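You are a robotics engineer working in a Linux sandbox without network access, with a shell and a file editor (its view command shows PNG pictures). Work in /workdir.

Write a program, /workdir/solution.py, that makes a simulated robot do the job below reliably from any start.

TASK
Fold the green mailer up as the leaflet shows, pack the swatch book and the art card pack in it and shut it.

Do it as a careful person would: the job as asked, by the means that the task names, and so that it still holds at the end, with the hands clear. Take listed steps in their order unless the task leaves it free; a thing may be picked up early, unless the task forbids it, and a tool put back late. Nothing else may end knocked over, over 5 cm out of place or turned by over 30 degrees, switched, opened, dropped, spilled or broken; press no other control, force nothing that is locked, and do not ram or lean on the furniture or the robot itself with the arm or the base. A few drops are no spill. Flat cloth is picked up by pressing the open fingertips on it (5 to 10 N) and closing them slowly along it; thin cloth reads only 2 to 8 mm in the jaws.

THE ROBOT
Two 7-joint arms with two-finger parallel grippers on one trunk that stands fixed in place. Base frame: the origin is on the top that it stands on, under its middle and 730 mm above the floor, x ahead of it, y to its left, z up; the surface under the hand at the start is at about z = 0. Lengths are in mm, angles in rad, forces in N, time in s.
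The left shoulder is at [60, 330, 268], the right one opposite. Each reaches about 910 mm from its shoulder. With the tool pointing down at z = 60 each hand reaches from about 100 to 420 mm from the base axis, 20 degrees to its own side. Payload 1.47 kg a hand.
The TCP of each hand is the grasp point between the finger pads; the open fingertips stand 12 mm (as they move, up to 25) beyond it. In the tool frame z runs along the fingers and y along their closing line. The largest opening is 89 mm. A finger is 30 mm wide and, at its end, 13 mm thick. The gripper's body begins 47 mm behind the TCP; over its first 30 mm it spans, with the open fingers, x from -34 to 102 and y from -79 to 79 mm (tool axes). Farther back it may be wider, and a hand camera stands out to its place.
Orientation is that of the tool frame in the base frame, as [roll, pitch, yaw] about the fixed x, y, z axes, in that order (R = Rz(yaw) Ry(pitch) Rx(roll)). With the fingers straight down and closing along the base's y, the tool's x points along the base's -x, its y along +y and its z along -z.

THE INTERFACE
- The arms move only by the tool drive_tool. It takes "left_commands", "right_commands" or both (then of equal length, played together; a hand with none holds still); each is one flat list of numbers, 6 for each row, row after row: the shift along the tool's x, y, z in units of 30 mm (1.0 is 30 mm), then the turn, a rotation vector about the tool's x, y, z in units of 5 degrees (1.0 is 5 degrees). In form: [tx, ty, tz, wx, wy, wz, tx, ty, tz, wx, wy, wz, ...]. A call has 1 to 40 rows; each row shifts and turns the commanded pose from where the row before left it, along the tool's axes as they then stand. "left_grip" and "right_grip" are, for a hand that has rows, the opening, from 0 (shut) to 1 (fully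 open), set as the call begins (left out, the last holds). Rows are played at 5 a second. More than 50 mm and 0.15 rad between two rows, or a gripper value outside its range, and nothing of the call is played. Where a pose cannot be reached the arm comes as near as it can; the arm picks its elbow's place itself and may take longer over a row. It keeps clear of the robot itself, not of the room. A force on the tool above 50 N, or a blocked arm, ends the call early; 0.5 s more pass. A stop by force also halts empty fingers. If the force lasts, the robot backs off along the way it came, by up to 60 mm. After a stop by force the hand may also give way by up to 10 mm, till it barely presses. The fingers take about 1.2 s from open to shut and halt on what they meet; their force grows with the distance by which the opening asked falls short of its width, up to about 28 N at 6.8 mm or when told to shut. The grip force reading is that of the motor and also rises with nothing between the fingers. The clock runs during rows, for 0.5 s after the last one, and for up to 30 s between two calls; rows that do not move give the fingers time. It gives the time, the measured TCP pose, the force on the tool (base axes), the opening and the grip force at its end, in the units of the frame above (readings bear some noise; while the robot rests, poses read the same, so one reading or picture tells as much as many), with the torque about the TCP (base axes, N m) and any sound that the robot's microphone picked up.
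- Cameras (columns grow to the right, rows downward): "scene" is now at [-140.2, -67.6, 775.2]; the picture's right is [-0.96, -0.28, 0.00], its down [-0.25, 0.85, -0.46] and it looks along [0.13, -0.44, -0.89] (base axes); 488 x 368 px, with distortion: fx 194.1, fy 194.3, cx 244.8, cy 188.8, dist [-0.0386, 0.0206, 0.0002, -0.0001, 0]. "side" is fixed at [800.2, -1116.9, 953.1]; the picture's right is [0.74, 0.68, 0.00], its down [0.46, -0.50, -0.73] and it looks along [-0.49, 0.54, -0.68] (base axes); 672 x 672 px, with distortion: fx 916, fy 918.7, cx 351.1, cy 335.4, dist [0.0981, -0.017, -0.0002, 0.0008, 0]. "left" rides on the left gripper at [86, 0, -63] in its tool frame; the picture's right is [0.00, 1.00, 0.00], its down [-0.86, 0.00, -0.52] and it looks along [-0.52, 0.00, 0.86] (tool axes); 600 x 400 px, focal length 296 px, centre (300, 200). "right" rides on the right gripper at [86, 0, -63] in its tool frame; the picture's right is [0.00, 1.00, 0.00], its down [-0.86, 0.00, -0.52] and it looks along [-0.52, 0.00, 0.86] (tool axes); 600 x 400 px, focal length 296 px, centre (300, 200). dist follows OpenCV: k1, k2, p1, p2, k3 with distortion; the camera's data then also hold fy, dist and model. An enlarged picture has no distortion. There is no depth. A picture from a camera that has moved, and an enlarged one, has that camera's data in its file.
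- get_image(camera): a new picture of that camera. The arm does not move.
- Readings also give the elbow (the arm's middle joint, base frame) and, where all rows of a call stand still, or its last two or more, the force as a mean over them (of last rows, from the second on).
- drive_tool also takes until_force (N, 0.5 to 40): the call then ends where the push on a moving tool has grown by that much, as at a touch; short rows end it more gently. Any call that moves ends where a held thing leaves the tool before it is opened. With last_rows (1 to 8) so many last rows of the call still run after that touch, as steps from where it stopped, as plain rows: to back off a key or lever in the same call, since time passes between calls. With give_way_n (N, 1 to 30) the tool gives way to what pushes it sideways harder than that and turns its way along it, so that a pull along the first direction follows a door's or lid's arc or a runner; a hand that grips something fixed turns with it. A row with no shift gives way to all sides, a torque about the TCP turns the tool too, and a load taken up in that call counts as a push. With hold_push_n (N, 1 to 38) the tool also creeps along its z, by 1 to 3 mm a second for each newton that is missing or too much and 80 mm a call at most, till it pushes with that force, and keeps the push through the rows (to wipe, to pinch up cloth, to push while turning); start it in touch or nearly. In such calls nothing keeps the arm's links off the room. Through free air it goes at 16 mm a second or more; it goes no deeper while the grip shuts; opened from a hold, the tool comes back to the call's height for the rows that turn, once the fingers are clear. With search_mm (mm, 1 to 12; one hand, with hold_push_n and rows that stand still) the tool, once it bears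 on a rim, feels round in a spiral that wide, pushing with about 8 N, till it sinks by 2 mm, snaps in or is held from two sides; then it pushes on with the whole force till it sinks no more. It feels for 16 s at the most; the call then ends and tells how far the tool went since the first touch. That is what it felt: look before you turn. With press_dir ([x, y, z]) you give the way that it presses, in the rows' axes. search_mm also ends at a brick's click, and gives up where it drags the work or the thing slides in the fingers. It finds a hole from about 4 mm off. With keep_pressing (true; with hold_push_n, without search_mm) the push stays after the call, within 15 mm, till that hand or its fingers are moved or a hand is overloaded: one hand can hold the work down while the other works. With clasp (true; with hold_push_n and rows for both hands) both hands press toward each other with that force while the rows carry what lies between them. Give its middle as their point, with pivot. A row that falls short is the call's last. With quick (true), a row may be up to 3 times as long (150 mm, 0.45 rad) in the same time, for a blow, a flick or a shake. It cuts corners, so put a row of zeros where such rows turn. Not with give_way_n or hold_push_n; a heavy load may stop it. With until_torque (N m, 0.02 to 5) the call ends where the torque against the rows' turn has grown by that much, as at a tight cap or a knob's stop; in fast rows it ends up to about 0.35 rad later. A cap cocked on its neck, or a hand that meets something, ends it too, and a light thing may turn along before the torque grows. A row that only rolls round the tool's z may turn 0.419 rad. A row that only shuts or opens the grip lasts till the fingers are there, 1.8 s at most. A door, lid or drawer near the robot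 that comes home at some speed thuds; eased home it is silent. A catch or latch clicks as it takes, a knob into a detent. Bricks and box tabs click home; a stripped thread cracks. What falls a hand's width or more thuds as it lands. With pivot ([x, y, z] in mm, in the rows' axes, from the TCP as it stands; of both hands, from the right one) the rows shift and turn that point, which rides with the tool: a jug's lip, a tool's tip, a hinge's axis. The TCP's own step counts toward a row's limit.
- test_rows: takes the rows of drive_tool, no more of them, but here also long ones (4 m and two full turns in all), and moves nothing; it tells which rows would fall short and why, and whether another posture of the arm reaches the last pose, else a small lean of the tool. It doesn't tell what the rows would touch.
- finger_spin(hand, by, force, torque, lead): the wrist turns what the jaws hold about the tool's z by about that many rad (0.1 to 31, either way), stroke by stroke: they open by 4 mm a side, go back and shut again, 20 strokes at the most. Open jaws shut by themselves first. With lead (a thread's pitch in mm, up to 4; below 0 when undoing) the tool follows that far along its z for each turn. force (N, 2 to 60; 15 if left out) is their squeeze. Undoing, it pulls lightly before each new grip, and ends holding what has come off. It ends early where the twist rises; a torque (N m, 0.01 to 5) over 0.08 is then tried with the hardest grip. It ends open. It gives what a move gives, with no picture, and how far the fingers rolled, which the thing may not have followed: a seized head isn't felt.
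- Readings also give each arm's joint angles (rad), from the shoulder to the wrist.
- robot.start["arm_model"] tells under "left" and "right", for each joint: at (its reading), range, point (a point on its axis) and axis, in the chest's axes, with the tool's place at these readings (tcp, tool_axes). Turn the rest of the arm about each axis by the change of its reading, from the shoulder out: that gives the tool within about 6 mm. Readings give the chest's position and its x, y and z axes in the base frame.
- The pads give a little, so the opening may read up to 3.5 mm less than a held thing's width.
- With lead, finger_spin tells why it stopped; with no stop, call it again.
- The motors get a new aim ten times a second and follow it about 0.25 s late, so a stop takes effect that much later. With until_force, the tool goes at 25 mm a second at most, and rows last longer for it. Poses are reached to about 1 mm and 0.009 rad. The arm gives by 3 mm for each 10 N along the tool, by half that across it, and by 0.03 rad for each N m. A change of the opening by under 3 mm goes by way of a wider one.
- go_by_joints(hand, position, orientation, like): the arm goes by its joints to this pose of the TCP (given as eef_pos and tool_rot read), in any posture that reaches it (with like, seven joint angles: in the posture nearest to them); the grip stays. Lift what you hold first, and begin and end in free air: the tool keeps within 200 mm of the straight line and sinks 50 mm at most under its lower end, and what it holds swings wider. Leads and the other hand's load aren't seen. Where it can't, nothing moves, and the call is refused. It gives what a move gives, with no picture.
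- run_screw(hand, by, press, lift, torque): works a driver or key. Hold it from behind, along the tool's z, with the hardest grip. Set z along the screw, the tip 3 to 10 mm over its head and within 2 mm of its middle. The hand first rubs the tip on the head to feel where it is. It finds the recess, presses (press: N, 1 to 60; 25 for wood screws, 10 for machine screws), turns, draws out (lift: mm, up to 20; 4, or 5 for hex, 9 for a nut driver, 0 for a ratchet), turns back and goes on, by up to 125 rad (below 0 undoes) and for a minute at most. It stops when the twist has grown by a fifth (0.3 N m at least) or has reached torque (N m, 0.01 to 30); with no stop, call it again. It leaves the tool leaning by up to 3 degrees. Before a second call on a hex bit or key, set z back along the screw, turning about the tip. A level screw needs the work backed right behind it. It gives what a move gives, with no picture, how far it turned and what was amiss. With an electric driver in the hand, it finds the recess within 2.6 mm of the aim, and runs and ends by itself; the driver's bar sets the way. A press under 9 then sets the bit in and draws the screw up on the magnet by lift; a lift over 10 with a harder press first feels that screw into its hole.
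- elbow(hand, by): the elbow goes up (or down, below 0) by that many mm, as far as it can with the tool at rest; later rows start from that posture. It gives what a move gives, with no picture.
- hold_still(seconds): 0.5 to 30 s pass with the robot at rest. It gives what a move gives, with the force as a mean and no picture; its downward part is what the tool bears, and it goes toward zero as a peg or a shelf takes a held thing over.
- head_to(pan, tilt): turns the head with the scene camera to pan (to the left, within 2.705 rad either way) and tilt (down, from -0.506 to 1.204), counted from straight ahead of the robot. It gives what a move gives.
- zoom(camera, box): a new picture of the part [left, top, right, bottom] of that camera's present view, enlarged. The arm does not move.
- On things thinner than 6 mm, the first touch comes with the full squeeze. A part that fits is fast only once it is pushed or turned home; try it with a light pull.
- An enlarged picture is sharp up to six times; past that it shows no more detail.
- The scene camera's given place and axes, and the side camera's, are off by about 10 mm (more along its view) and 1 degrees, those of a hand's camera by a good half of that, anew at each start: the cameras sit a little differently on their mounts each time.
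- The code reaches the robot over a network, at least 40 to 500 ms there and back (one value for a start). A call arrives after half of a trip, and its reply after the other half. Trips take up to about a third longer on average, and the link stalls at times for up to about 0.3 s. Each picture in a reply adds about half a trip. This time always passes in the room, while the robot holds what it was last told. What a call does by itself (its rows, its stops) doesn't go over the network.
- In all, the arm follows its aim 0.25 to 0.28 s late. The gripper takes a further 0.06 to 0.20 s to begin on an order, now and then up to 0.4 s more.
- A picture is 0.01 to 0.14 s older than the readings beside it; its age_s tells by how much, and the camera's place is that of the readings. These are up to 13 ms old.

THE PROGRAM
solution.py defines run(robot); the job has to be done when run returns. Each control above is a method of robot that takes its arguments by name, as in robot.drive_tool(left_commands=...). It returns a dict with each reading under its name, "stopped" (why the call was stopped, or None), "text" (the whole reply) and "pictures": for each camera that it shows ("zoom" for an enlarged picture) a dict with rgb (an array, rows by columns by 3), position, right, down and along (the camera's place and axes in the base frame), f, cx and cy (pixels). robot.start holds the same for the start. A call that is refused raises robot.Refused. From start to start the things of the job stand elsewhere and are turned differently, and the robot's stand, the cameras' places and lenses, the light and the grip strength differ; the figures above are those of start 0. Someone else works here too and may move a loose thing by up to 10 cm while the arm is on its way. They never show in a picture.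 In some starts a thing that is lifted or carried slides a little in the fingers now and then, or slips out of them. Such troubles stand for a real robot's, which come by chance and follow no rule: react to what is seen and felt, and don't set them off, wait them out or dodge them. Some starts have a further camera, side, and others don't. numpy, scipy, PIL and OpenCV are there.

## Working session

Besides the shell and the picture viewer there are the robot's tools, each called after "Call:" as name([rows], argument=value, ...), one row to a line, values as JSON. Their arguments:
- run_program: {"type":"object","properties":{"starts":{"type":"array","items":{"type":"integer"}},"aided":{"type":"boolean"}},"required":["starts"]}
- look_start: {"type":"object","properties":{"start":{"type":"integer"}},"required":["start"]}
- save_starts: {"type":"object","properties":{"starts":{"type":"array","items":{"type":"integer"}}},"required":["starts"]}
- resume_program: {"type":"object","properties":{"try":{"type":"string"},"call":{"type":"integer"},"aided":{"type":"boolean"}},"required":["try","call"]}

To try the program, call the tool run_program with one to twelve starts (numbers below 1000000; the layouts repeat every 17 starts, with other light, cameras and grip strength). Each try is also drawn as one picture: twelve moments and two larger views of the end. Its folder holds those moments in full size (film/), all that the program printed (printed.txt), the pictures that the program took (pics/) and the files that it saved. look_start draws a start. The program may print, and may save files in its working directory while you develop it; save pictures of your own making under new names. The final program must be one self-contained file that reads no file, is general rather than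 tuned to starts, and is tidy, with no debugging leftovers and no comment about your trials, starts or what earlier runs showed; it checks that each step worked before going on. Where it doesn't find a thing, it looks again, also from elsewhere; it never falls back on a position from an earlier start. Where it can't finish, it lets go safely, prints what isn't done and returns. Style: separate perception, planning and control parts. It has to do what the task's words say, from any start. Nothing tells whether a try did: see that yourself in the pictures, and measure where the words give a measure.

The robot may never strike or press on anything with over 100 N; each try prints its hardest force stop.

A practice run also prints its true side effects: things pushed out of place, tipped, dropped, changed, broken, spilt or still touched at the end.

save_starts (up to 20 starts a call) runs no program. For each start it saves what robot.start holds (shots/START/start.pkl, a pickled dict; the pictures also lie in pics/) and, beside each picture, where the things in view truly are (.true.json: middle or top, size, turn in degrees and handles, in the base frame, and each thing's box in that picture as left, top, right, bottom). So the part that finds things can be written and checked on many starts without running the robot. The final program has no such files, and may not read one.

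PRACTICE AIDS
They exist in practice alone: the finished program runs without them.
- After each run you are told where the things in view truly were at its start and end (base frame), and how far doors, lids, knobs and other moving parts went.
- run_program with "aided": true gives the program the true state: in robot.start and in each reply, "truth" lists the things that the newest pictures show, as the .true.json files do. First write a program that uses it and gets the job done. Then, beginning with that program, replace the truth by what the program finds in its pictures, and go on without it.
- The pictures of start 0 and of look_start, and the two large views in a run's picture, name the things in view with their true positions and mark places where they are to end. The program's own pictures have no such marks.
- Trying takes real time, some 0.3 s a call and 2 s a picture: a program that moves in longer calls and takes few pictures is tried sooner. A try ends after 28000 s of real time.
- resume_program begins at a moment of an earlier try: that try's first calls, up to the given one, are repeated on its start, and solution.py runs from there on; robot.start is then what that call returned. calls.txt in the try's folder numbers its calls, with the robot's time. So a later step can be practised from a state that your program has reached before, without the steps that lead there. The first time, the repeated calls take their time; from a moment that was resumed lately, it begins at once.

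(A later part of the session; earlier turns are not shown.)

View /workdir/v/m.png

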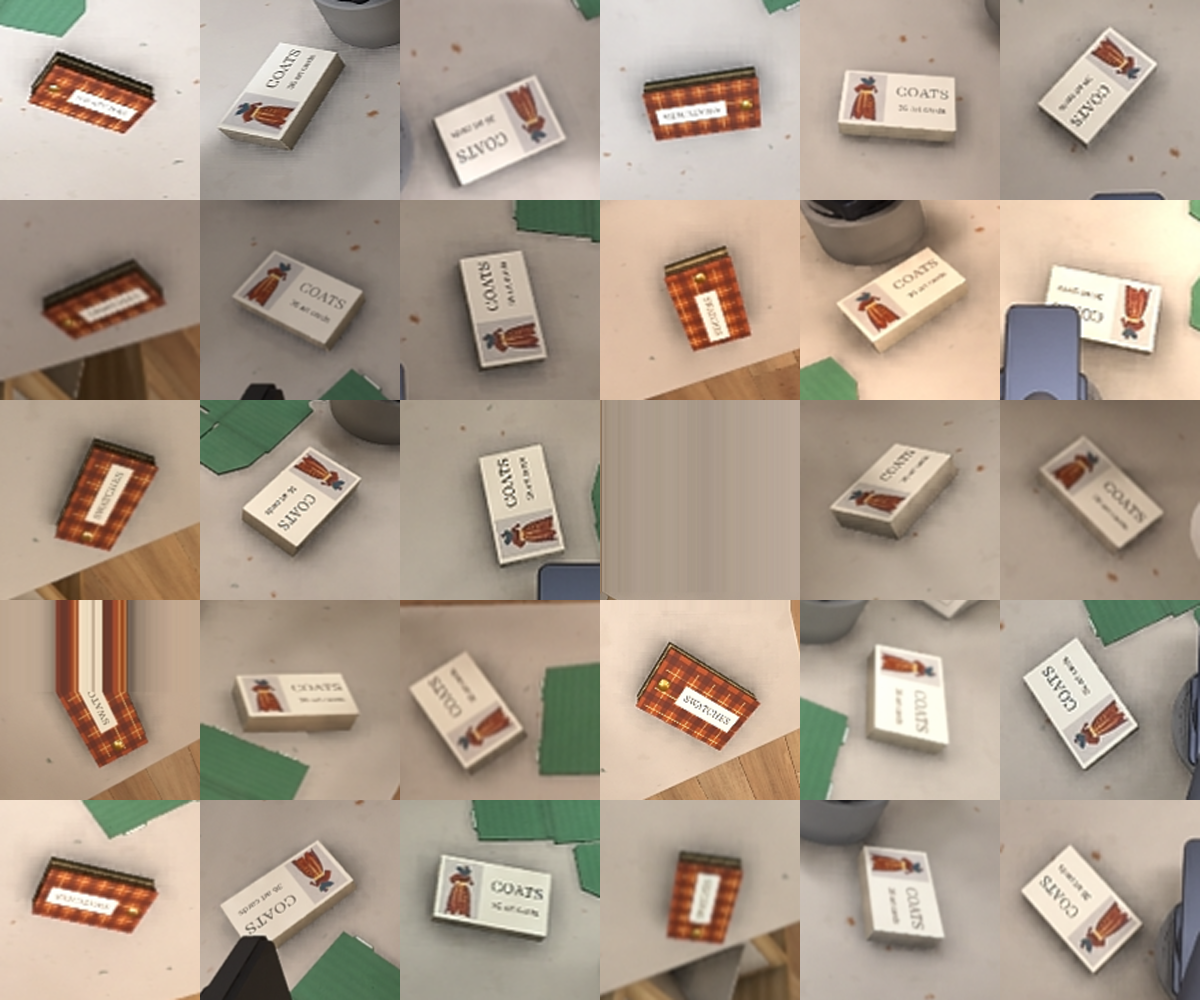

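```bash
cd /workdir && ls && wc -l src/*.py dv/*.py lib*.py model.py && cat src/00_geometry.py src/10_models.py
```

```text
L.py
dev.py
dv
ev.py
exp.py
lib0.py
lib1.py
lib2.py
lib3.py
lib4.py
lib5.py
lib6.py
mk
model.py
mont.py
pics
pr
runs
s1.py
seq.py
shots
solution.py
src
start0
sw.py
t1.py
t2.py
t3.py
t4.py
t5.py
t6.py
t7.py
t8.py
tab.py
v
  112 src/00_geometry.py
  204 src/10_models.py
   91 src/20_views.py
  143 src/22_mailer_sight.py
  199 src/30_postures.py
  144 src/40_body.py
   21 dv/job_survey.py
   46 dv/tools.py
  125 lib0.py
   99 lib1.py
  119 lib2.py
   62 lib3.py
  134 lib4.py
   77 lib5.py
   90 lib6.py
   49 model.py
 1715 total
"""Fold the green mailer, pack the swatch book and the art card pack in it, and shut it.

Parts: geometry, models, perception, planning, control, and the job itself.
Lengths are in mm and angles in degrees, joint angles in rad. Poses are 4 x 4 matrices.
An arm or a side of the box is +1 (left) or -1 (right).
"""
from dataclasses import dataclass, field, replace
from itertools import product

import cv2
import numpy as np
from numpy.linalg import inv, norm
from scipy.spatial.transform import Rotation


class Trouble(Exception):
    """A step could not be planned or did not go as planned."""


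# ======================================================================================
# Geometry
# ======================================================================================

X, Y, Z = np.eye(3)


def unit(v):
    return np.asarray(v, float) / norm(v)


def turn(axis, angle):
    return Rotation.from_rotvec(np.asarray(axis, float) * np.radians(angle)).as_matrix()


def heading(angle):
    return np.array([np.cos(np.radians(angle)), np.sin(np.radians(angle)), 0.0])


def bearing(v):
    return np.degrees(np.arctan2(v[1], v[0]))


def wrap(angle, period=360):
    return (angle + period / 2) % period - period / 2


def pose(axes=np.eye(3), position=(0, 0, 0)):
    out = np.eye(4)
    out[:3, :3], out[:3, 3] = axes, position
    return out


def flat_pose(x, y, yaw):
    return pose(turn(Z, yaw), (x, y, 0))


def turn_about(point, axis, angle):
    axes = turn(axis, angle)
    return pose(axes, point - axes @ point)


def moved(frame, shift):
    return pose(frame[:3, :3], frame[:3, 3] + shift)


def placed(axes, point, feature):
    """The pose with these axes that brings its own point `feature` to `point`."""
    return pose(axes, np.asarray(point, float) - axes @ np.asarray(feature, float))


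def apply(frame, points):
    return np.asarray(points, float) @ frame[:3, :3].T + frame[:3, 3]


def axes_from(z, y):
    z = unit(z)
    y = unit(y - z * np.dot(y, z))
    return np.column_stack([np.cross(y, z), y, z])


def difference(a, b):
    """Shift (base axes) and rotation vector (a's axes) that lead from pose a to pose b."""
    return b[:3, 3] - a[:3, 3], Rotation.from_matrix(a[:3, :3].T @ b[:3, :3]).as_rotvec()


def subdivided(way, step, angle):
    """The way with poses put in between, at most `step` mm and `angle` rad apart."""
    out = [way[0]]
    for a, b in zip(way, way[1:]):
        shift, spin = difference(a, b)
        n = max(1, int(np.ceil(max(norm(shift) / step, norm(spin) / angle) - 1e-6)))
        parts = np.arange(1, n + 1)[:, None] / n
        spins = Rotation.from_rotvec(parts * spin).as_matrix()
        out += [pose(a[:3, :3] @ r, a[:3, 3] + k * shift) for r, k in zip(spins, parts)]
    return out


def segment_distance(points, a, b):
    along = np.clip((points - a) @ (b - a) / np.dot(b - a, b - a), 0, 1)
    return norm(points - a - along[..., None] * (b - a), axis=-1)


def block_corners(block):
    return np.array(list(product(block[0:2], block[2:4], block[4:6])), float)


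def block_distance(points, blocks):
    """Signed distance of each point to the nearest block (x0, x1, y0, y1, z0, z1)."""
    out = np.maximum(blocks[:, 0::2] - points[..., None, :], points[..., None, :] - blocks[:, 1::2])
    return (norm(np.maximum(out, 0), axis=-1) + np.minimum(out.max(-1), 0)).min(-1)


# ======================================================================================
# Models: the robot
# ======================================================================================

ARM_NAME = {1: "left", -1: "right"}
LINKS = np.array([[0, 0, 0], [0, 0, 0], [0, 0, 293], [52.5, 0, 0], [-77.5, 0, 342.5],
                  [0, 0, 0], [-76, 0, 97]], float)
FLANGE_TO_TCP = 149.8
JOINT_LOW = np.array([-3.054, -2.024, -3.054, -0.052, -3.054, -1.658, -3.054])
JOINT_HIGH = np.array([3.054, 2.059, 3.054, 3.159, 3.054, 3.106, 3.054])
FULL_OPENING = 89.0
HAND_CAMERA = np.array([86.0, 0, -63])
MAST = [(np.array([0.0, 0, 0]), np.array([0.0, 0, 55]), 47),
        (np.array([-65.0, 0, 78]), np.array([52.0, 0, 78]), 34),
        (np.array([10.0, 0, 90]), np.array([-150.0, 0, 700]), 22)]


def shoulder(arm):
    return np.array([60.0, 330.0 * arm, 268.0])


def column(arm):
    """The fixed post under a shoulder as a capsule."""
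    return shoulder(arm) * [1, 1, 0], shoulder(arm), 63


def kinematics(arm, joints):
    """Tool axes, TCP, joint axes and joint points for a batch of postures (n x 7)."""
    n = len(joints)
    axes, point = np.tile(np.eye(3), (n, 1, 1)), np.tile(shoulder(arm), (n, 1))
    joint_axes, joint_points = np.empty((n, 7, 3)), np.empty((n, 7, 3))
    cos, sin = np.cos(joints)[..., None], np.sin(joints)[..., None]
    for i in range(7):
        point = point + axes @ LINKS[i]
        a, b, about, sign = (2, 0, 1, 1) if i % 2 else (0, 1, 2, -arm)
        joint_axes[:, i], joint_points[:, i] = sign * axes[:, :, about], point
        u, v = axes[:, :, a].copy(), axes[:, :, b].copy()
        axes[:, :, a] = cos[:, i] * u + sign * sin[:, i] * v
        axes[:, :, b] = cos[:, i] * v - sign * sin[:, i] * u
    return axes * [-1, -1, 1], point + axes[:, :, 2] * FLANGE_TO_TCP, joint_axes, joint_points


def arm_balls(arm, joints):
    """Centres (n x k x 3) and radii of balls that fill an arm from shoulder to palm."""
    axes, tcp, joint_axes, points = kinematics(arm, joints)
    side, tool = -arm * joint_axes, axes[:, :, 2]
    forearm = points[:, 5] - 250 * side[:, 4]
    spine = [(points[:, 1], 0, 0), (points[:, 1] + 75 * side[:, 1], 50, 1),
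             (points[:, 1] + 130 * side[:, 2], 58, 2), (points[:, 2] - 80 * side[:, 2], 55, 2),
             (points[:, 3] + 50 * side[:, 3], 52, 2), (points[:, 3] - 70 * side[:, 3], 50, 3),
             (forearm - 50 * side[:, 3], 50, 3), (forearm + 90 * side[:, 4], 48, 2),
             (points[:, 5] - 70 * side[:, 5] - 70 * side[:, 4], 40, 3), (points[:, 5] - 60 * side[:, 5], 42, 2),
             (points[:, 5] + 35 * side[:, 5], 48, 2), (points[:, 6] - 100 * tool, 46, 2), (tcp - 105 * tool, 48, 4)]
    centres, radii = [], []
    for (a, _, _), (b, radius, count) in zip(spine, spine[1:]):
        centres += [a + k / count * (b - a) for k in range(1, count + 1)]
        radii += [radius] * count
    return np.stack(centres, 1), np.array(radii, float)


def tip_length(opening):
    """How far the fingertips stand beyond the TCP."""
    return np.sqrt(55 ** 2 - (opening / 2 - 8.985) ** 2) - 29.84


TIP = tip_length(0)


def hand_blocks(opening):
    """The gripper with its camera as blocks in the tool frame."""
    t, o = tip_length(opening), opening / 2
    blocks = [[-22, 28, -51, 51, -100, -47], [-31, 36, -52, 52, -165, -100], [-56, -30, -15, 15, -124, -80],
              [70, 108, -15, 15, -100, -50], [31, 80, -8, 8, -130, -85]]
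    finger = [(16, o, o + 6.3, t - 40, t), (8, o, o + 13, t - 40, t - 8), (14, o, o + 16, t - 55, t - 40),
              (14, o + 4, o + 30, t - 68, t - 54), (7, 64, 85, -76, -44), (7, 50, 70, -90, -72)]
    for side, (x, y0, y1, z0, z1) in product((1, -1), finger):
        blocks.append([-x, x, *sorted((side * y0, side * y1)), z0, z1])
    return np.array(blocks, float)


def hand_balls(axes, tcp, opening):
    """Centres (n x k x 3) and radii of balls that fill the gripper at n poses."""
    t, o = tip_length(opening), opening / 2
    balls = [(0, 0, -75, 42), (-40, 0, -100, 24), (55, 0, -105, 20), (89, 0, -75, 28)]
    for side in (1, -1):
        balls += [(0, side * (o + 3), t - 14, 15), (0, side * (o + 8), t - 45, 18), (0, side * 62, -62, 24)]
    balls = np.array(balls)
    return balls[:, :3] @ axes.transpose(0, 2, 1) + tcp[:, None], balls[:, 3]


# ======================================================================================
# Models: the mailer and the things that go in it
# ======================================================================================
# The mailer's frame lies under the middle of its base: x along the long side, y toward
# the lid. Each panel is described where it lies in the flat blank.

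CARD = 3.0
HALF_LENGTH, HALF_DEPTH = 88.3, 54.0
FRONT_EDGE, LID_CREASE, TUCK_CREASE, TUCK_EDGE = -114.0, 115.2, 219.5, 274.0
EAR_CREASE, WING_CREASE, FLAP_EDGE = 84.8, 77.0, 217.4
BLANK_MIDDLE = np.array([0.0, 45, 0])
ITEM_SIZE = np.array([92.0, 53.0, 17.5])


@dataclass
class Panel:
    parent: str
    hinge: np.ndarray
    axis: np.ndarray
    outline: np.ndarray

    def samples(self, step):
        """Points that cover the panel's middle plane, its rim included."""
        low, high = self.outline.min(0), self.outline.max(0)
        contour = self.outline.astype(np.float32)
        points = [p for p in product(np.arange(low[0], high[0], step), np.arange(low[1], high[1], step))
                  if cv2.pointPolygonTest(contour, p, False) > 0]
        for a, b in zip(self.outline, np.roll(self.outline, -1, 0)):
            points += list(np.linspace(a, b, int(norm(b - a) / step) + 1, endpoint=False))
        return np.column_stack([points, np.full(len(points), CARD / 2)])


def sided(name, side):
    return f"{name} {ARM_NAME[side]}"


def make_panels():
    """The panels, parents first, with outlines that run counter-clockwise."""
    def panel(parent, hinge, axis, outline):
        outline = np.array(outline, float)
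        if cv2.contourArea(outline.astype(np.float32), True) < 0:
            outline = outline[::-1]
        return Panel(parent, np.array([*hinge, CARD / 2]), axis, outline)

    def symmetric(half, flip):
        return half + [tuple(np.multiply(p, flip)) for p in half[::-1]]

    def across(*half):
        return symmetric(list(half), (-1, 1))

    panels = {
        "base": panel("", (0, 0), X, across((HALF_LENGTH, -HALF_DEPTH), (HALF_LENGTH, HALF_DEPTH))),
        "front": panel("base", (0, -HALF_DEPTH), -X, across(
            (EAR_CREASE, -HALF_DEPTH), (EAR_CREASE, FRONT_EDGE), (10, FRONT_EDGE), (8.5, -108.5), (3.5, -104.5))),
        "back": panel("base", (0, HALF_DEPTH), X, across((EAR_CREASE, HALF_DEPTH), (EAR_CREASE, LID_CREASE))),
        "lid": panel("back", (0, LID_CREASE), X, across((WING_CREASE, LID_CREASE), (WING_CREASE, TUCK_CREASE))),
        "tuck": panel("lid", (0, TUCK_CREASE), X, across((72.5, TUCK_CREASE), (72.5, 254), (67, 268), (53, TUCK_EDGE))),
    }
    ear = [(EAR_CREASE, 56), (133.5, 56), (133.5, 97.5), (109.3, 110.5), (EAR_CREASE, 113)]
    wing = [(WING_CREASE, 117), (88, 119), (100, 126), (116, 141), (128, 161), (128, 194), (WING_CREASE, 212)]
    inner = [(156.1, 51), (213.5, 48), (213.5, 38), (FLAP_EDGE, 38), (FLAP_EDGE, 18), (213.5, 18)]
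    for side in (1, -1):
        for name, parent, outline in (
                ("back ear", "back", ear),
                ("front ear", "front", [(x, -y) for x, y in ear]),
                ("wing", "lid", wing),
                ("outer", "base", symmetric([(HALF_LENGTH, HALF_DEPTH), (149.3, HALF_DEPTH)], (1, -1))),
                ("top", sided("outer", side), symmetric([(149.3, 51), (156.1, 51)], (1, -1))),
                ("inner", sided("top", side), symmetric(inner, (1, -1)))):
            panels[sided(name, side)] = panel(parent, (side * outline[0][0], 0), -side * Y,
                                              [(side * x, y) for x, y in outline])
    return panels


PANELS = make_panels()
FOLDS = list(PANELS)[1:]
PANEL_POINTS = {name: panel.samples(12) for name, panel in PANELS.items()}


def panel_frame(name, folds):
    """Takes a panel from its place in the flat blank to its place at these folds."""
    panel = PANELS[name]
    if not panel.parent:
        return np.eye(4)
    return panel_frame(panel.parent, folds) @ turn_about(panel.hinge, panel.axis, folds.get(name, 0))


@dataclass
class Mailer:
    frame: np.ndarray
    folds: dict = field(default_factory=lambda: dict.fromkeys(FOLDS, 0.0))

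    @property
    def centre(self):
        return self.frame[:3, 3]

    @property
    def yaw(self):
        return bearing(self.frame[:3, 0])

    def folded(self, folds):
        return Mailer(self.frame, {**self.folds, **folds})

    def frames(self):
        out = {}
        for name, panel in PANELS.items():
            out[name] = (out[panel.parent] @ turn_about(panel.hinge, panel.axis, self.folds[name])
                         if panel.parent else self.frame)
        return out

    def points(self):
        return np.vstack([apply(frame, PANEL_POINTS[name]) for name, frame in self.frames().items()])
```

```bash
cd /workdir && cat src/20_views.py src/22_mailer_sight.py
```

```text
# ======================================================================================
# Perception: pictures
# ======================================================================================

GREEN = 0.045


def small_motion(vector):
    """A shift in mm and a rotation vector in degrees as a pose."""
    return pose(Rotation.from_rotvec(np.radians(vector[3:])).as_matrix(), vector[:3])


def sample(image, pixels):
    """The image's values at any array of pixel places; nan outside it."""
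    flat = pixels.reshape(-1, 2).astype(np.float32)
    padded = np.vstack([flat, np.zeros((-len(flat) % 256 or 256, 2), np.float32)]).reshape(-1, 256, 2)
    values = cv2.remap(image, padded, None, cv2.INTER_LINEAR, borderMode=cv2.BORDER_CONSTANT,
                       borderValue=(np.nan,) * 4)
    return values.reshape(-1, *image.shape[2:])[:len(flat)].reshape(pixels.shape[:-1] + image.shape[2:])


def fill(image, polygon, value=1):
    cv2.fillPoly(image, [np.round(np.clip(polygon, -5000, 5000) * 16).astype(np.int32)], value, shift=4)


class View:
    """One picture without distortion, with its camera's place and what of the robot stands in it."""

    def __init__(self, camera, picture, mounts, balls, blocks):
        self.camera, self.mounts = camera, mounts
        self.rgb = np.asarray(picture["rgb"], np.float32)
        self.stated = pose(np.column_stack([picture[k] for k in ("right", "down", "along")]), picture["position"])
        self.focal, self.middle = picture["f"], np.array([picture["cx"], picture["cy"]]) - 0.5
        self.refresh()
        red, green, blue = cv2.split(cv2.GaussianBlur(self.rgb, (0, 0), 0.8))
        self.green = (green - np.maximum(red, blue)) / (red + green + blue + 40)
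        self.robot_depth = self.draw_robot(balls, blocks)

    def refresh(self):
        """Takes over what is known by now of how the camera sits on its mount."""
        self.frame = self.stated @ small_motion(self.mounts[self.camera])

    @property
    def place(self):
        return self.frame[:3, 3]

    @property
    def shape(self):
        return self.rgb.shape[:2]

    def local(self, points):
        return (points - self.place) @ self.frame[:3, :3]

    def project(self, points):
        local = self.local(points)
        return local[..., :2] / np.maximum(local[..., 2:], 5) * self.focal + self.middle

    def on_level(self, pixels, height):
        """Where the rays through pixels meet a level plane."""
        flat = (np.asarray(pixels, float) - self.middle) / self.focal
        rays = np.concatenate([flat, np.ones_like(flat[..., :1])], -1) @ self.frame[:3, :3].T
        return self.place + rays * (height - self.place[2]) / np.minimum(rays[..., 2:], -1e-3)

    def shows(self, points):
        pixels = self.project(points)
        return ((pixels > 2) & (pixels < np.array(self.shape[::-1]) - 3)).all(-1) & (self.local(points)[..., 2] > 40)

    def draw_robot(self, balls, blocks):
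        """For each pixel, how far off the nearest part of the robot is that may cover it."""
        ring = np.array([heading(a) for a in range(0, 360, 30)])
        shapes = list(blocks)
        for centre, radius in zip(*balls):
            ray = centre - self.place
            if norm(ray) > radius + 40:
                shapes.append(centre + 1.12 * (radius + 4) * ring @ axes_from(ray, [0.1, 0.7, 0.7] * np.ones(3)).T)
        depth = np.full(self.shape, np.inf, np.float32)
        for shape in sorted(shapes, key=lambda points: -norm(points.mean(0) - self.place)):
            if self.local(shape)[:, 2].min() > 8:
                hull = cv2.convexHull(self.project(shape).astype(np.float32))[:, 0]
                fill(depth, hull, float(norm(shape.mean(0) - self.place)))
        return cv2.erode(depth, np.ones((9, 9), np.uint8))

    def evidence(self, point, covers=()):
        """+1 where the picture is green, -1 where it is not, 0 where things near `point` may be hidden."""
        out = np.where(self.robot_depth < norm(point - self.place) + 130, 0, -1).astype(np.float32)
        for corners in covers:
            fill(out, cv2.convexHull(self.project(corners).astype(np.float32))[:, 0], 0)
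        out[self.green > GREEN] = 1
        return out


# ======================================================================================
# Perception: the mailer
# ======================================================================================

def find_blank(views):
    """The flat blank from its green outline anywhere on the table, and the share of it that shows."""
    step, half = 6.0, 54
    xs, ys = np.arange(-380, 760, step), np.arange(-1000, 1000, step)
    grid = np.stack([*np.meshgrid(xs, ys), np.full((len(ys), len(xs)), CARD)], -1)
    votes = np.zeros(grid.shape[:2], np.float32)
    for view in views:
        votes += np.nan_to_num(sample(view.evidence(np.array([600.0, 0, -200])), view.project(grid))) * view.shows(grid)
    votes = np.clip(votes, -1, 1)
    best = (-np.inf, None)
    for yaw in range(0, 360, 4):
        shape = np.zeros((2 * half + 1,) * 2, np.float32)
        for panel in PANELS.values():
            fill(shape, panel.outline @ turn(Z, yaw)[:2, :2].T / step + half)
        rim = cv2.dilate(shape, np.ones((9, 9), np.uint8)) - shape
        scores = cv2.matchTemplate(votes, shape - rim * 0.7, cv2.TM_CCORR) / (shape.sum() + 0.7 * rim.sum())
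        row, col = np.unravel_index(scores.argmax(), scores.shape)
        if scores[row, col] > best[0]:
            best = (scores[row, col], flat_pose(xs[col + half], ys[row + half], yaw))
    return Mailer(best[1]), best[0]


def rim_points(panel, step=4.0):
    """Points along a panel's outline, and for each a point 1 mm further along."""
    points, ahead = [], []
    for a, b in zip(panel.outline, np.roll(panel.outline, -1, 0)):
        n = int(norm(b - a) / step)
        for k in np.arange(1, n) / max(n, 1):
            points.append(a + k * (b - a))
            ahead.append(points[-1] + unit(b - a))
    return np.array([points, ahead])


RIMS = {name: rim_points(panel) for name, panel in PANELS.items()}


def lineage(name):
    """A panel's fold and the folds that carry it."""
    return [name] + lineage(PANELS[name].parent) if PANELS[name].parent else []


def facing(view, frame, flat):
    """Points of a panel on the face that the view sees, and +1 if that is the inner face."""
    inner = (view.place - frame[:3, 3]) @ frame[:3, 2] > CARD / 2
    return flat @ frame[:3, :2].T + frame[:3, 3] + frame[:3, 2] * CARD * inner, 1 if inner else -1


def silhouette(view, frames, shrink=1, canvas=None):
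    if canvas is None:
        canvas = np.zeros([n // shrink for n in view.shape], np.float32)
    for name, frame in frames.items():
        fill(canvas, (view.project(facing(view, frame, PANELS[name].outline)[0]) + 0.5) / shrink - 0.5)
    return canvas


def outline_in_view(view, frames):
    """The rim points at which green should end in the picture: places, pixels, normals, panels."""
    found = []
    for index, (name, frame) in enumerate(frames.items()):
        points, sense = facing(view, frame, RIMS[name])
        pixels = view.project(points)
        along = pixels[1] - pixels[0]
        normals = sense * np.column_stack([-along[:, 1], along[:, 0]]) / (norm(along, axis=1)[:, None] + 1e-9)
        found.append((points[0], pixels[0], normals, np.full(len(normals), index)))
    points, pixels, normals, panels = (np.concatenate(part) for part in zip(*found))
    cover = sample(silhouette(view, frames), pixels[:, None] + normals[:, None] * [[-2.5], [2.5], [5]])
    keep = view.shows(points) & (cover[:, 0] > 0.9) & (cover[:, 1:] < 0.1).all(1)
    return points[keep], pixels[keep], normals[keep], panels[keep]


def green_edges(view, evidence, pixels, normals, reach):
    """How far along each normal green really ends, within `reach` pixels; nan where it does not show."""
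    offsets = np.arange(-reach - 3.0, reach + 3.5)
    profile = np.nan_to_num(sample(evidence, pixels[:, None] + normals[:, None] * offsets[:, None]))
    inside = (profile[:, :-5] > 0.5) & (profile[:, 1:-4] > 0.5) & (profile[:, 2:-3] > 0)
    outside = (profile[:, 3:-2] <= 0) & (profile[:, 4:-1] < -0.5) & (profile[:, 5:] < -0.5)
    places = offsets[2:-3] + 0.5
    distance = np.where(inside & outside, np.abs(places), np.inf)
    rough = places[distance.argmin(1)]
    fine = rough[:, None] + np.arange(-2.5, 2.6, 0.5)
    red = sample(view.rgb, pixels[:, None] + normals[:, None] * fine[..., None])[..., 0]
    rise = np.maximum(np.nan_to_num(np.diff(red, axis=1)), 0) ** 2 + 0.5
    exact = (rise * (fine[:, 1:] - 0.25)).sum(1) / rise.sum(1)
    return np.where(np.isfinite(distance.min(1)), exact, np.nan)


def edge_effects(view, mailer, frames, points, normals, panels):
    """Pixels that each edge moves along its normal per unit of pose, of folds and of the camera's seat."""
    local = view.local(points)
    slope = np.column_stack([normals, -(normals * local[:, :2]).sum(1) / local[:, 2]]) * view.focal / local[:, 2:]
    pull = slope @ view.frame[:3, :3].T

    def turning(axis, through):
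        return np.radians((pull * np.cross(axis, points - through)).sum(1))

    columns = [pull[:, 0], pull[:, 1], turning(Z, mailer.centre)]
    for name in FOLDS:
        carried = np.array([name in lineage(other) for other in PANELS])[panels]
        columns.append(carried * turning(frames[name][:3, :3] @ PANELS[name].axis,
                                         apply(frames[name], PANELS[name].hinge)))
    return np.column_stack(columns), np.hstack([-slope, np.radians(np.cross(slope, local))])


def fit_mailer(views, guess, doubt, covers=(), reaches=(16, 12, 8, 6, 4, 3), seat_doubt=None):
    """Pulls a guess onto the green edges in the views.

    `doubt` is how far off x, y, yaw and each fold may be. With `seat_doubt`, which tells the
    same for each camera's seat on its mount, the seats are corrected too."""
    cameras = list(seat_doubt or ())
    mounts = views[0].mounts
    first = np.concatenate([[*guess.centre[:2], guess.yaw], [guess.folds[name] for name in FOLDS]]
                           + [mounts[camera] for camera in cameras])
    spread = np.concatenate([doubt] + [seat_doubt[camera] for camera in cameras])
    evidence = [view.evidence(guess.centre, covers) for view in views]
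    state, mailer, own = first.copy(), guess, len(doubt)
    for reach in reaches:
        frames = mailer.frames()
        normal, pull = np.diag(spread ** -2.0), (first - state) / spread ** 2
        for view, seen in zip(views, evidence):
            points, pixels, normals, panels = outline_in_view(view, frames)
            miss = green_edges(view, seen, pixels, normals, reach)
            ok = np.isfinite(miss)
            effects = np.zeros((ok.sum(), len(state)))
            effects[:, :own], seat = edge_effects(view, mailer, frames, points[ok], normals[ok], panels[ok])
            if view.camera in cameras:
                at = own + 6 * cameras.index(view.camera)
                effects[:, at:at + 6] = seat
            weights = 0.25 / (1 + (3 * miss[ok] / reach) ** 2)
            normal += effects.T @ (effects * weights[:, None])
            pull += effects.T @ (weights * miss[ok])
        state += np.linalg.solve(normal, pull)
        mailer = Mailer(flat_pose(*state[:3]), dict(zip(FOLDS, state[3:own])))
        for k, camera in enumerate(cameras):
            mounts[camera] = state[own + 6 * k:own + 6 * k + 6].copy()
        for view in views:
            view.refresh()
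    return mailer
```

```bash
cd /workdir && cat src/30_postures.py src/40_body.py
```

```text
# ======================================================================================
# Planning: postures and free motion
# ======================================================================================

AMPLE = 30.0


@dataclass
class Room:
    """What one arm has to keep clear of, how far to its side there is room, and its own opening."""
    other_centres: np.ndarray
    other_radii: np.ndarray
    things: np.ndarray
    width: float
    opening: float


@dataclass
class Transfer:
    """Rows out of the present place, a move by joints to entry[0], then rows along entry."""
    margin: float
    exit: list
    joints: np.ndarray
    entry: list


def converge(arm, joints, target, steps):
    """Least joint motion toward a pose, as the arm makes it; also the mm that remain."""
    for _ in range(steps):
        axes, tcp, joint_axes, points = kinematics(arm, joints)
        spin = Rotation.from_matrix(target[:3, :3] @ axes.transpose(0, 2, 1)).as_rotvec()
        error = np.hstack([(target[:3, 3] - tcp) / 1000, spin])[..., None]
        effect = np.concatenate([np.cross(joint_axes, tcp[:, None] - points) / 1000, joint_axes], 2)
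        step = (effect @ np.linalg.solve(effect.transpose(0, 2, 1) @ effect + 1e-6 * np.eye(6), error))[..., 0]
        joints = joints + step * np.minimum(1, 0.5 / (np.abs(step).max(1, keepdims=True) + 1e-9))
    return joints, 1000 * norm(error[:, :3, 0], axis=1) + 100 * norm(error[:, 3:, 0], axis=1)


def postures(arm, target):
    """A spread of the postures in which the arm reaches a pose."""
    toward = -arm * np.radians(bearing(target[:3, 3] - 200 * target[:3, 2] - shoulder(arm)))
    seeds = [(toward - swivel, lean, swivel, 2.0, 0, 1.1, roll)
             for swivel, lean, roll in product(np.linspace(-1.5, 1.5, 9), (-0.4, 0.4), (-2.1, 0, 2.1))]
    joints, left = converge(arm, np.array(seeds), target, 16)
    joints[:, 0::2] = wrap(joints[:, 0::2], 2 * np.pi)
    usable = (left < 1) & (joints > JOINT_LOW + 0.05).all(1) & (joints < JOINT_HIGH - 0.05).all(1)
    joints = joints[usable & (joints[:, 3] < 2.9) & (joints[:, 5] > 0.05)]
    return joints[np.unique(np.round(joints / 0.2), axis=0, return_index=True)[1]]


def track(arm, joints, way):
    """The postures (poses x starts x 7) that rows along a way lead through, and their worst miss."""
    passed, miss = [], np.zeros(len(joints))
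    for target in subdivided(way, 35, 0.15):
        joints, left = converge(arm, joints, target, 2)
        passed.append(joints)
        miss = np.maximum(miss, left)
    return np.array(passed), miss


def ball_gap(centres, radii, others, other_radii):
    flat = centres.reshape(-1, 3)
    squared = (flat ** 2).sum(1)[:, None] + (others ** 2).sum(1) - 2 * flat @ others.T
    gaps = (np.sqrt(np.maximum(squared, 0)) - other_radii).min(1)
    return (gaps.reshape(centres.shape[:2]) - radii).min(1)


def capsule_gap(centres, radii, capsules):
    return np.min([(segment_distance(centres, a, b) - radius - radii).min(1) for a, b, radius in capsules], 0)


def stand_gap(centres, radii, room):
    """Gap to the space round the robot's own patch of table, where a leaflet or a wall may stand."""
    x, y, z = np.moveaxis(centres, -1, 0)
    before = np.minimum(0.8 * (365 + 0.73 * z - x), 590 - x)
    behind = np.minimum(0.8 * (100 + 0.73 * z + x), 300 + x)
    return (np.min([before, behind, room.width - np.abs(y)], 0) - radii).min(1)


def arm_margin(arm, joints, room):
    """By how many mm each posture keeps the arm, without its hand, within bounds."""
    _, tcp, _, points = kinematics(arm, joints)
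    centres, radii = arm_balls(arm, joints)
    ahead, aside, up = (points[:, 3] * [1, arm, 1]).T
    return np.min([
        np.hypot(np.maximum(ahead + 70, 0), np.maximum(480 - aside, 0)) - 130,
        np.maximum(440, arm * tcp[:, 1] - 130) - aside, ahead + 110, up - 380,
        300 * np.minimum(joints - JOINT_LOW, JOINT_HIGH - joints).min(1), 200 * joints[:, 5],
        capsule_gap(centres, radii, MAST), capsule_gap(centres[:, -10:], radii[-10:], [column(-arm)]),
        stand_gap(centres, radii, room) + 10,
        ball_gap(centres[:, :-2], radii[:-2], room.other_centres, room.other_radii)], 0)


def hand_margin(axes, tcp, room):
    """By how many mm the hand clears everything in passing."""
    centres, radii = hand_balls(axes, tcp, room.opening)
    return np.min([capsule_gap(centres, radii, MAST + [column(1), column(-1)]),
                   stand_gap(centres, radii, room),
                   (centres[..., 2] - radii).min(1) - 25, ball_gap(centres, radii, room.things, 0),
                   ball_gap(centres, radii, room.other_centres, room.other_radii)], 0)


def way_margin(arm, joints, way, room):
    """The least arm margin along a way for each starting posture, and the postures at its end."""
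    passed, miss = track(arm, joints, way)
    margin = arm_margin(arm, passed.reshape(-1, 7), room).reshape(passed.shape[:2]).min(0)
    return np.where(miss < 12, margin, -1000), passed[-1]


def passing_margin(way, room):
    poses = np.array(subdivided(way, 30, 0.2))
    return hand_margin(poses[:, :3, :3], poses[:, :3, 3], room).min()


def swing_margin(arm, start, ends, room):
    """The least margin of arm and hand on a move by joints from one posture to each of several.

    A start that is already tight is held against the move less and less as it goes."""
    parts = np.linspace(0, 1, 13)[:-1, None, None]
    joints = (start + parts * (ends - start)).reshape(-1, 7)
    axes, tcp = kinematics(arm, joints)[:2]
    first, last = tcp[0], kinematics(arm, ends)[1]
    margins = [arm_margin(arm, joints, room) + 10, hand_margin(axes, tcp, room) - 10]
    margins = np.reshape(margins, (2, len(parts), -1))
    margins[0] += np.maximum(AMPLE - margins[0, 0], 0) * (1 - parts[..., 0])
    tcp = tcp.reshape(len(parts), -1, 3)
    astray = 170 - norm(tcp - (first + parts * (last - first)), axis=2)
    sunk = tcp[..., 2] - np.minimum(first[2], last[:, 2]) + 45
    return np.min([*margins, astray, 2 * sunk], 0)[1:].min(0)


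def drawn_out(arm, tool, radius):
    """The pose moved away from the arm's own shoulder to at least this radius."""
    out = (tool[:3, 3] - shoulder(arm)) * [1, 1, 0]
    return moved(tool, out * max(0, radius / norm(out) - 1))


def raised(tool, height):
    return moved(tool, Z * max(0, height - tool[2, 3]))


def upright(tool):
    axis = np.cross(tool[:3, 2], -Z)
    angle = np.degrees(np.arctan2(norm(axis), -tool[2, 2]))
    return pose(turn(axis / max(norm(axis), 1e-9), angle) @ tool[:3, :3], tool[:3, 3])


def side_ways(arm, tool, height):
    """Short ways from a pose out into free air, the plainest first."""
    over = raised(tool, height)
    wide = drawn_out(arm, over, 320)
    homeward = moved(wide, 0.6 * (np.array([330, 170 * arm, max(height, 200)]) - wide[:3, 3]))
    return [[over], [over, wide], [over, upright(wide)], [over, homeward], [over, upright(homeward)],
            [moved(over, 80 * Z)], [moved(over, 80 * Z), raised(homeward, over[2, 3] + 80)]]


def plan_transfer(arm, joints, tool, way, room, height=0, quick=False):
    """The clearest transfer to the start of a way, in a posture that also suits the way itself."""
    best = Transfer(-np.inf, [], joints, [])
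    exits = [([], joints, np.inf)]
    for out in side_ways(arm, tool, tool[2, 3] + 40)[:0 if quick else None]:
        margin, after = way_margin(arm, joints[None], [tool] + out, room)
        exits.append((out, after[0], min(margin[0], passing_margin(out, room)) + 10))
    for rank, entry in enumerate(side_ways(arm, way[0], height)[:3 if quick else None]):
        entry = entry[::-1]
        ends = postures(arm, entry[0])
        limit = passing_margin(entry, room) + 10
        if not len(ends) or limit < best.margin:
            continue
        own = np.minimum(way_margin(arm, ends, entry + way, room)[0], min(limit, AMPLE))
        keep = np.argsort(-own)[:14]
        ends, own = ends[keep], own[keep]
        for order, (out, start, out_margin) in enumerate(exits):
            if min(own[0], out_margin) < best.margin:
                continue
            margin = np.minimum(np.minimum(own, out_margin), swing_margin(arm, start, ends, room))
            cost = 2 * np.abs(ends[:, 2]) + np.abs(ends - start).max(1) + 0.5 * (rank + order)
            k = np.argmax(margin - cost)
            if margin[k] - cost[k] > best.margin:
                best = Transfer(margin[k] - cost[k], out, ends[k], entry + way[:1])
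            if best.margin > min(own[0], AMPLE) - 8:
                break
        if best.margin > AMPLE - 12:
            break
    return best


def looking_poses(camera, target):
    """Tool poses that hold the hand camera at a place with a target in its clear view."""
    view = unit(np.subtract(target, camera))
    level = unit(np.cross(Z, view))
    return [placed(axes_from(turn(y, 22) @ view, y), camera, HAND_CAMERA) for y in (-level, level)]


def perch(arm):
    """Where an idle hand waits: beside the work, with its camera on it."""
    return looking_poses((335, 180 * arm, 295), (215, 10 * arm, 40))[0]


# ======================================================================================
# Control: the robot's body
# ======================================================================================

HEAD_TILT = 1.1


class Body:
    """The robot's controls in terms of poses, and its cameras in terms of views."""

    def __init__(self, robot):
        self.robot, self.reading = robot, robot.start
        self.aim = {arm: self.tool(arm) for arm in ARM_NAME}
        self.trail = {arm: [] for arm in ARM_NAME}
        self.mounts = {camera: np.zeros(6) for camera in ("scene", *ARM_NAME.values())}
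        self.head_view, self.head_pan = None, None
        self.clicks = 0

    def call(self, control, **arguments):
        try:
            reply = getattr(self.robot, control)(**arguments)
        except self.robot.Refused as refusal:
            raise Trouble(f"{control} was refused: {refusal}") from None
        if "left_eef_pos" in reply:
            self.reading = reply
        self.clicks += sum(line.count("click") for line in reply["text"].splitlines() if line.startswith("heard"))
        return reply

    def read(self, arm, name):
        return np.array(self.reading[f"{ARM_NAME[arm]}_{name}"], float)

    def tool(self, arm):
        return pose(Rotation.from_euler("xyz", self.read(arm, "tool_rot")).as_matrix(), self.read(arm, "eef_pos"))

    def joints(self, arm):
        return self.read(arm, "joint angles")

    def force(self, arm):
        return self.read(arm, "ft_force")

    def opening(self, arm):
        return float(np.clip(self.read(arm, "width"), 0, FULL_OPENING))

    def rows(self, poses):
        steps = [difference(a, b) for a, b in zip(poses, poses[1:])]
        return [float(n) for a, (shift, spin) in zip(poses, steps)
                for n in (*(shift @ a[:3, :3] / 30), *(np.degrees(spin) / 5))]

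    def reaches(self, arm, way):
        rows = self.rows(subdivided([self.aim[arm]] + way, 48, 0.145)[:41])
        return "short" not in self.call("test_rows", **{f"{ARM_NAME[arm]}_commands": rows})["text"]

    def move(self, arm, way, step=30, opening=None, rest=0, **options):
        """Drives along a way, then rests for some rows. Tells whether a touch that was asked for ended it."""
        way = [way] if isinstance(way, np.ndarray) else list(way)
        name = ARM_NAME[arm]
        if opening is not None:
            options[f"{name}_grip"] = float(np.clip(opening / FULL_OPENING, 0, 1))
        ahead = subdivided([self.aim[arm]] + way, step, 0.12)[1:] + way[-1:] * rest
        for _ in range(6 + len(ahead) // 40):
            part, ahead = ahead[:40], ahead[40:]
            reply = self.call("drive_tool", **{f"{name}_commands": self.rows([self.aim[arm]] + part)}, **options)
            stopped = reply["stopped"] or ""
            if stopped or "short" in reply["text"]:
                done = self.resume_from_stop(arm, part, bool(stopped))
                if "as was asked" in stopped:
                    return True
                if "left the tool" not in stopped:
                    raise Trouble(stopped or f"the {name} hand fell short")
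                ahead = subdivided([self.aim[arm], part[done]], step, 0.12)[1:] + part[done + 1:] + ahead
            else:
                self.trail[arm] += part
                self.aim[arm] = self.tool(arm) if "hold_push_n" in options else part[-1]
            if not ahead:
                return False
        raise Trouble(f"the {name} hand was stopped again and again")

    def resume_from_stop(self, arm, part, both):
        """After a stop the commanded pose is the measured one. Tells which row had been reached."""
        for each in ARM_NAME if both else [arm]:
            self.aim[each] = self.tool(each)
        done = int(np.argmin([norm(shift) + 100 * norm(spin)
                              for shift, spin in (difference(self.aim[arm], row) for row in part)]))
        self.trail[arm] += part[:done]
        return done

    def shift(self, arm, by, **options):
        return self.move(arm, moved(self.aim[arm], by), **options)

    def touch(self, arm, by, force):
        return self.shift(arm, by, step=3, until_force=force)

    def grip(self, arm, opening):
        rest = 2 + int(abs(self.opening(arm) - opening) / 14)
        self.move(arm, self.aim[arm], opening=opening, rest=rest)

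    def swing(self, arm, target, joints):
        reply = self.call("go_by_joints", hand=ARM_NAME[arm], position=target[:3, 3].tolist(), like=joints.tolist(),
                          orientation=Rotation.from_matrix(target[:3, :3]).as_euler("xyz").tolist())
        self.aim[arm] = self.tool(arm) if reply["stopped"] else target
        self.trail[arm] = [self.aim[arm]]
        if reply["stopped"]:
            raise Trouble(reply["stopped"])

    def balls(self, arm):
        """Centres and radii of the balls that fill an arm and its hand as they stand."""
        tool = self.tool(arm)[None]
        parts = arm_balls(arm, self.joints(arm)[None]), hand_balls(tool[:, :3, :3], tool[:, :3, 3], self.opening(arm))
        return np.vstack([centres[0] for centres, _ in parts]), np.concatenate([radii for _, radii in parts])

    def view(self, camera, picture):
        centres, radii, blocks = [], [], []
        for arm in ARM_NAME:
            arm_centres, arm_radii = arm_balls(arm, self.joints(arm)[None])
            shown = len(arm_radii) - 6 * (camera == ARM_NAME[arm])
            centres += list(arm_centres[0, :shown])
            radii += list(arm_radii[:shown])
            blocks += [apply(self.tool(arm), block_corners(block + np.tile([-2, 2], 3)))
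                       for block in hand_blocks(self.opening(arm))]
        for a, b, radius in MAST + [column(1), column(-1)]:
            line = np.linspace(a, b, int(1.5 * norm(b - a) / radius) + 2)
            centres += list(line)
            radii += [radius] * len(line)
        return View(camera, picture, self.mounts, (centres, radii), blocks)

    def hand_view(self, arm):
        name = ARM_NAME[arm]
        return self.view(name, self.call("get_image", camera=name)["pictures"][name])

    def head_zoom(self, point, radius, pan=0.0):
        """An enlarged picture from the head of the space round a point."""
        if pan != self.head_pan:
            self.call("head_to", pan=pan, tilt=HEAD_TILT)
            self.head_view = self.view("scene", self.call("get_image", camera="scene")["pictures"]["scene"])
            self.head_pan = pan
        whole = self.head_view
        size = np.array(whole.shape[::-1])
        half = size / size[1] * whole.focal * radius / whole.local(np.asarray(point, float))[2]
        half = np.minimum(half, size / 2)
        middle = np.clip(whole.project(np.asarray(point, float)), half, size - half)
        box = [int(n) for n in (*(middle - half), *(middle + half))]
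        return self.view("scene", self.call("zoom", camera="scene", box=box)["pictures"]["zoom"])
```

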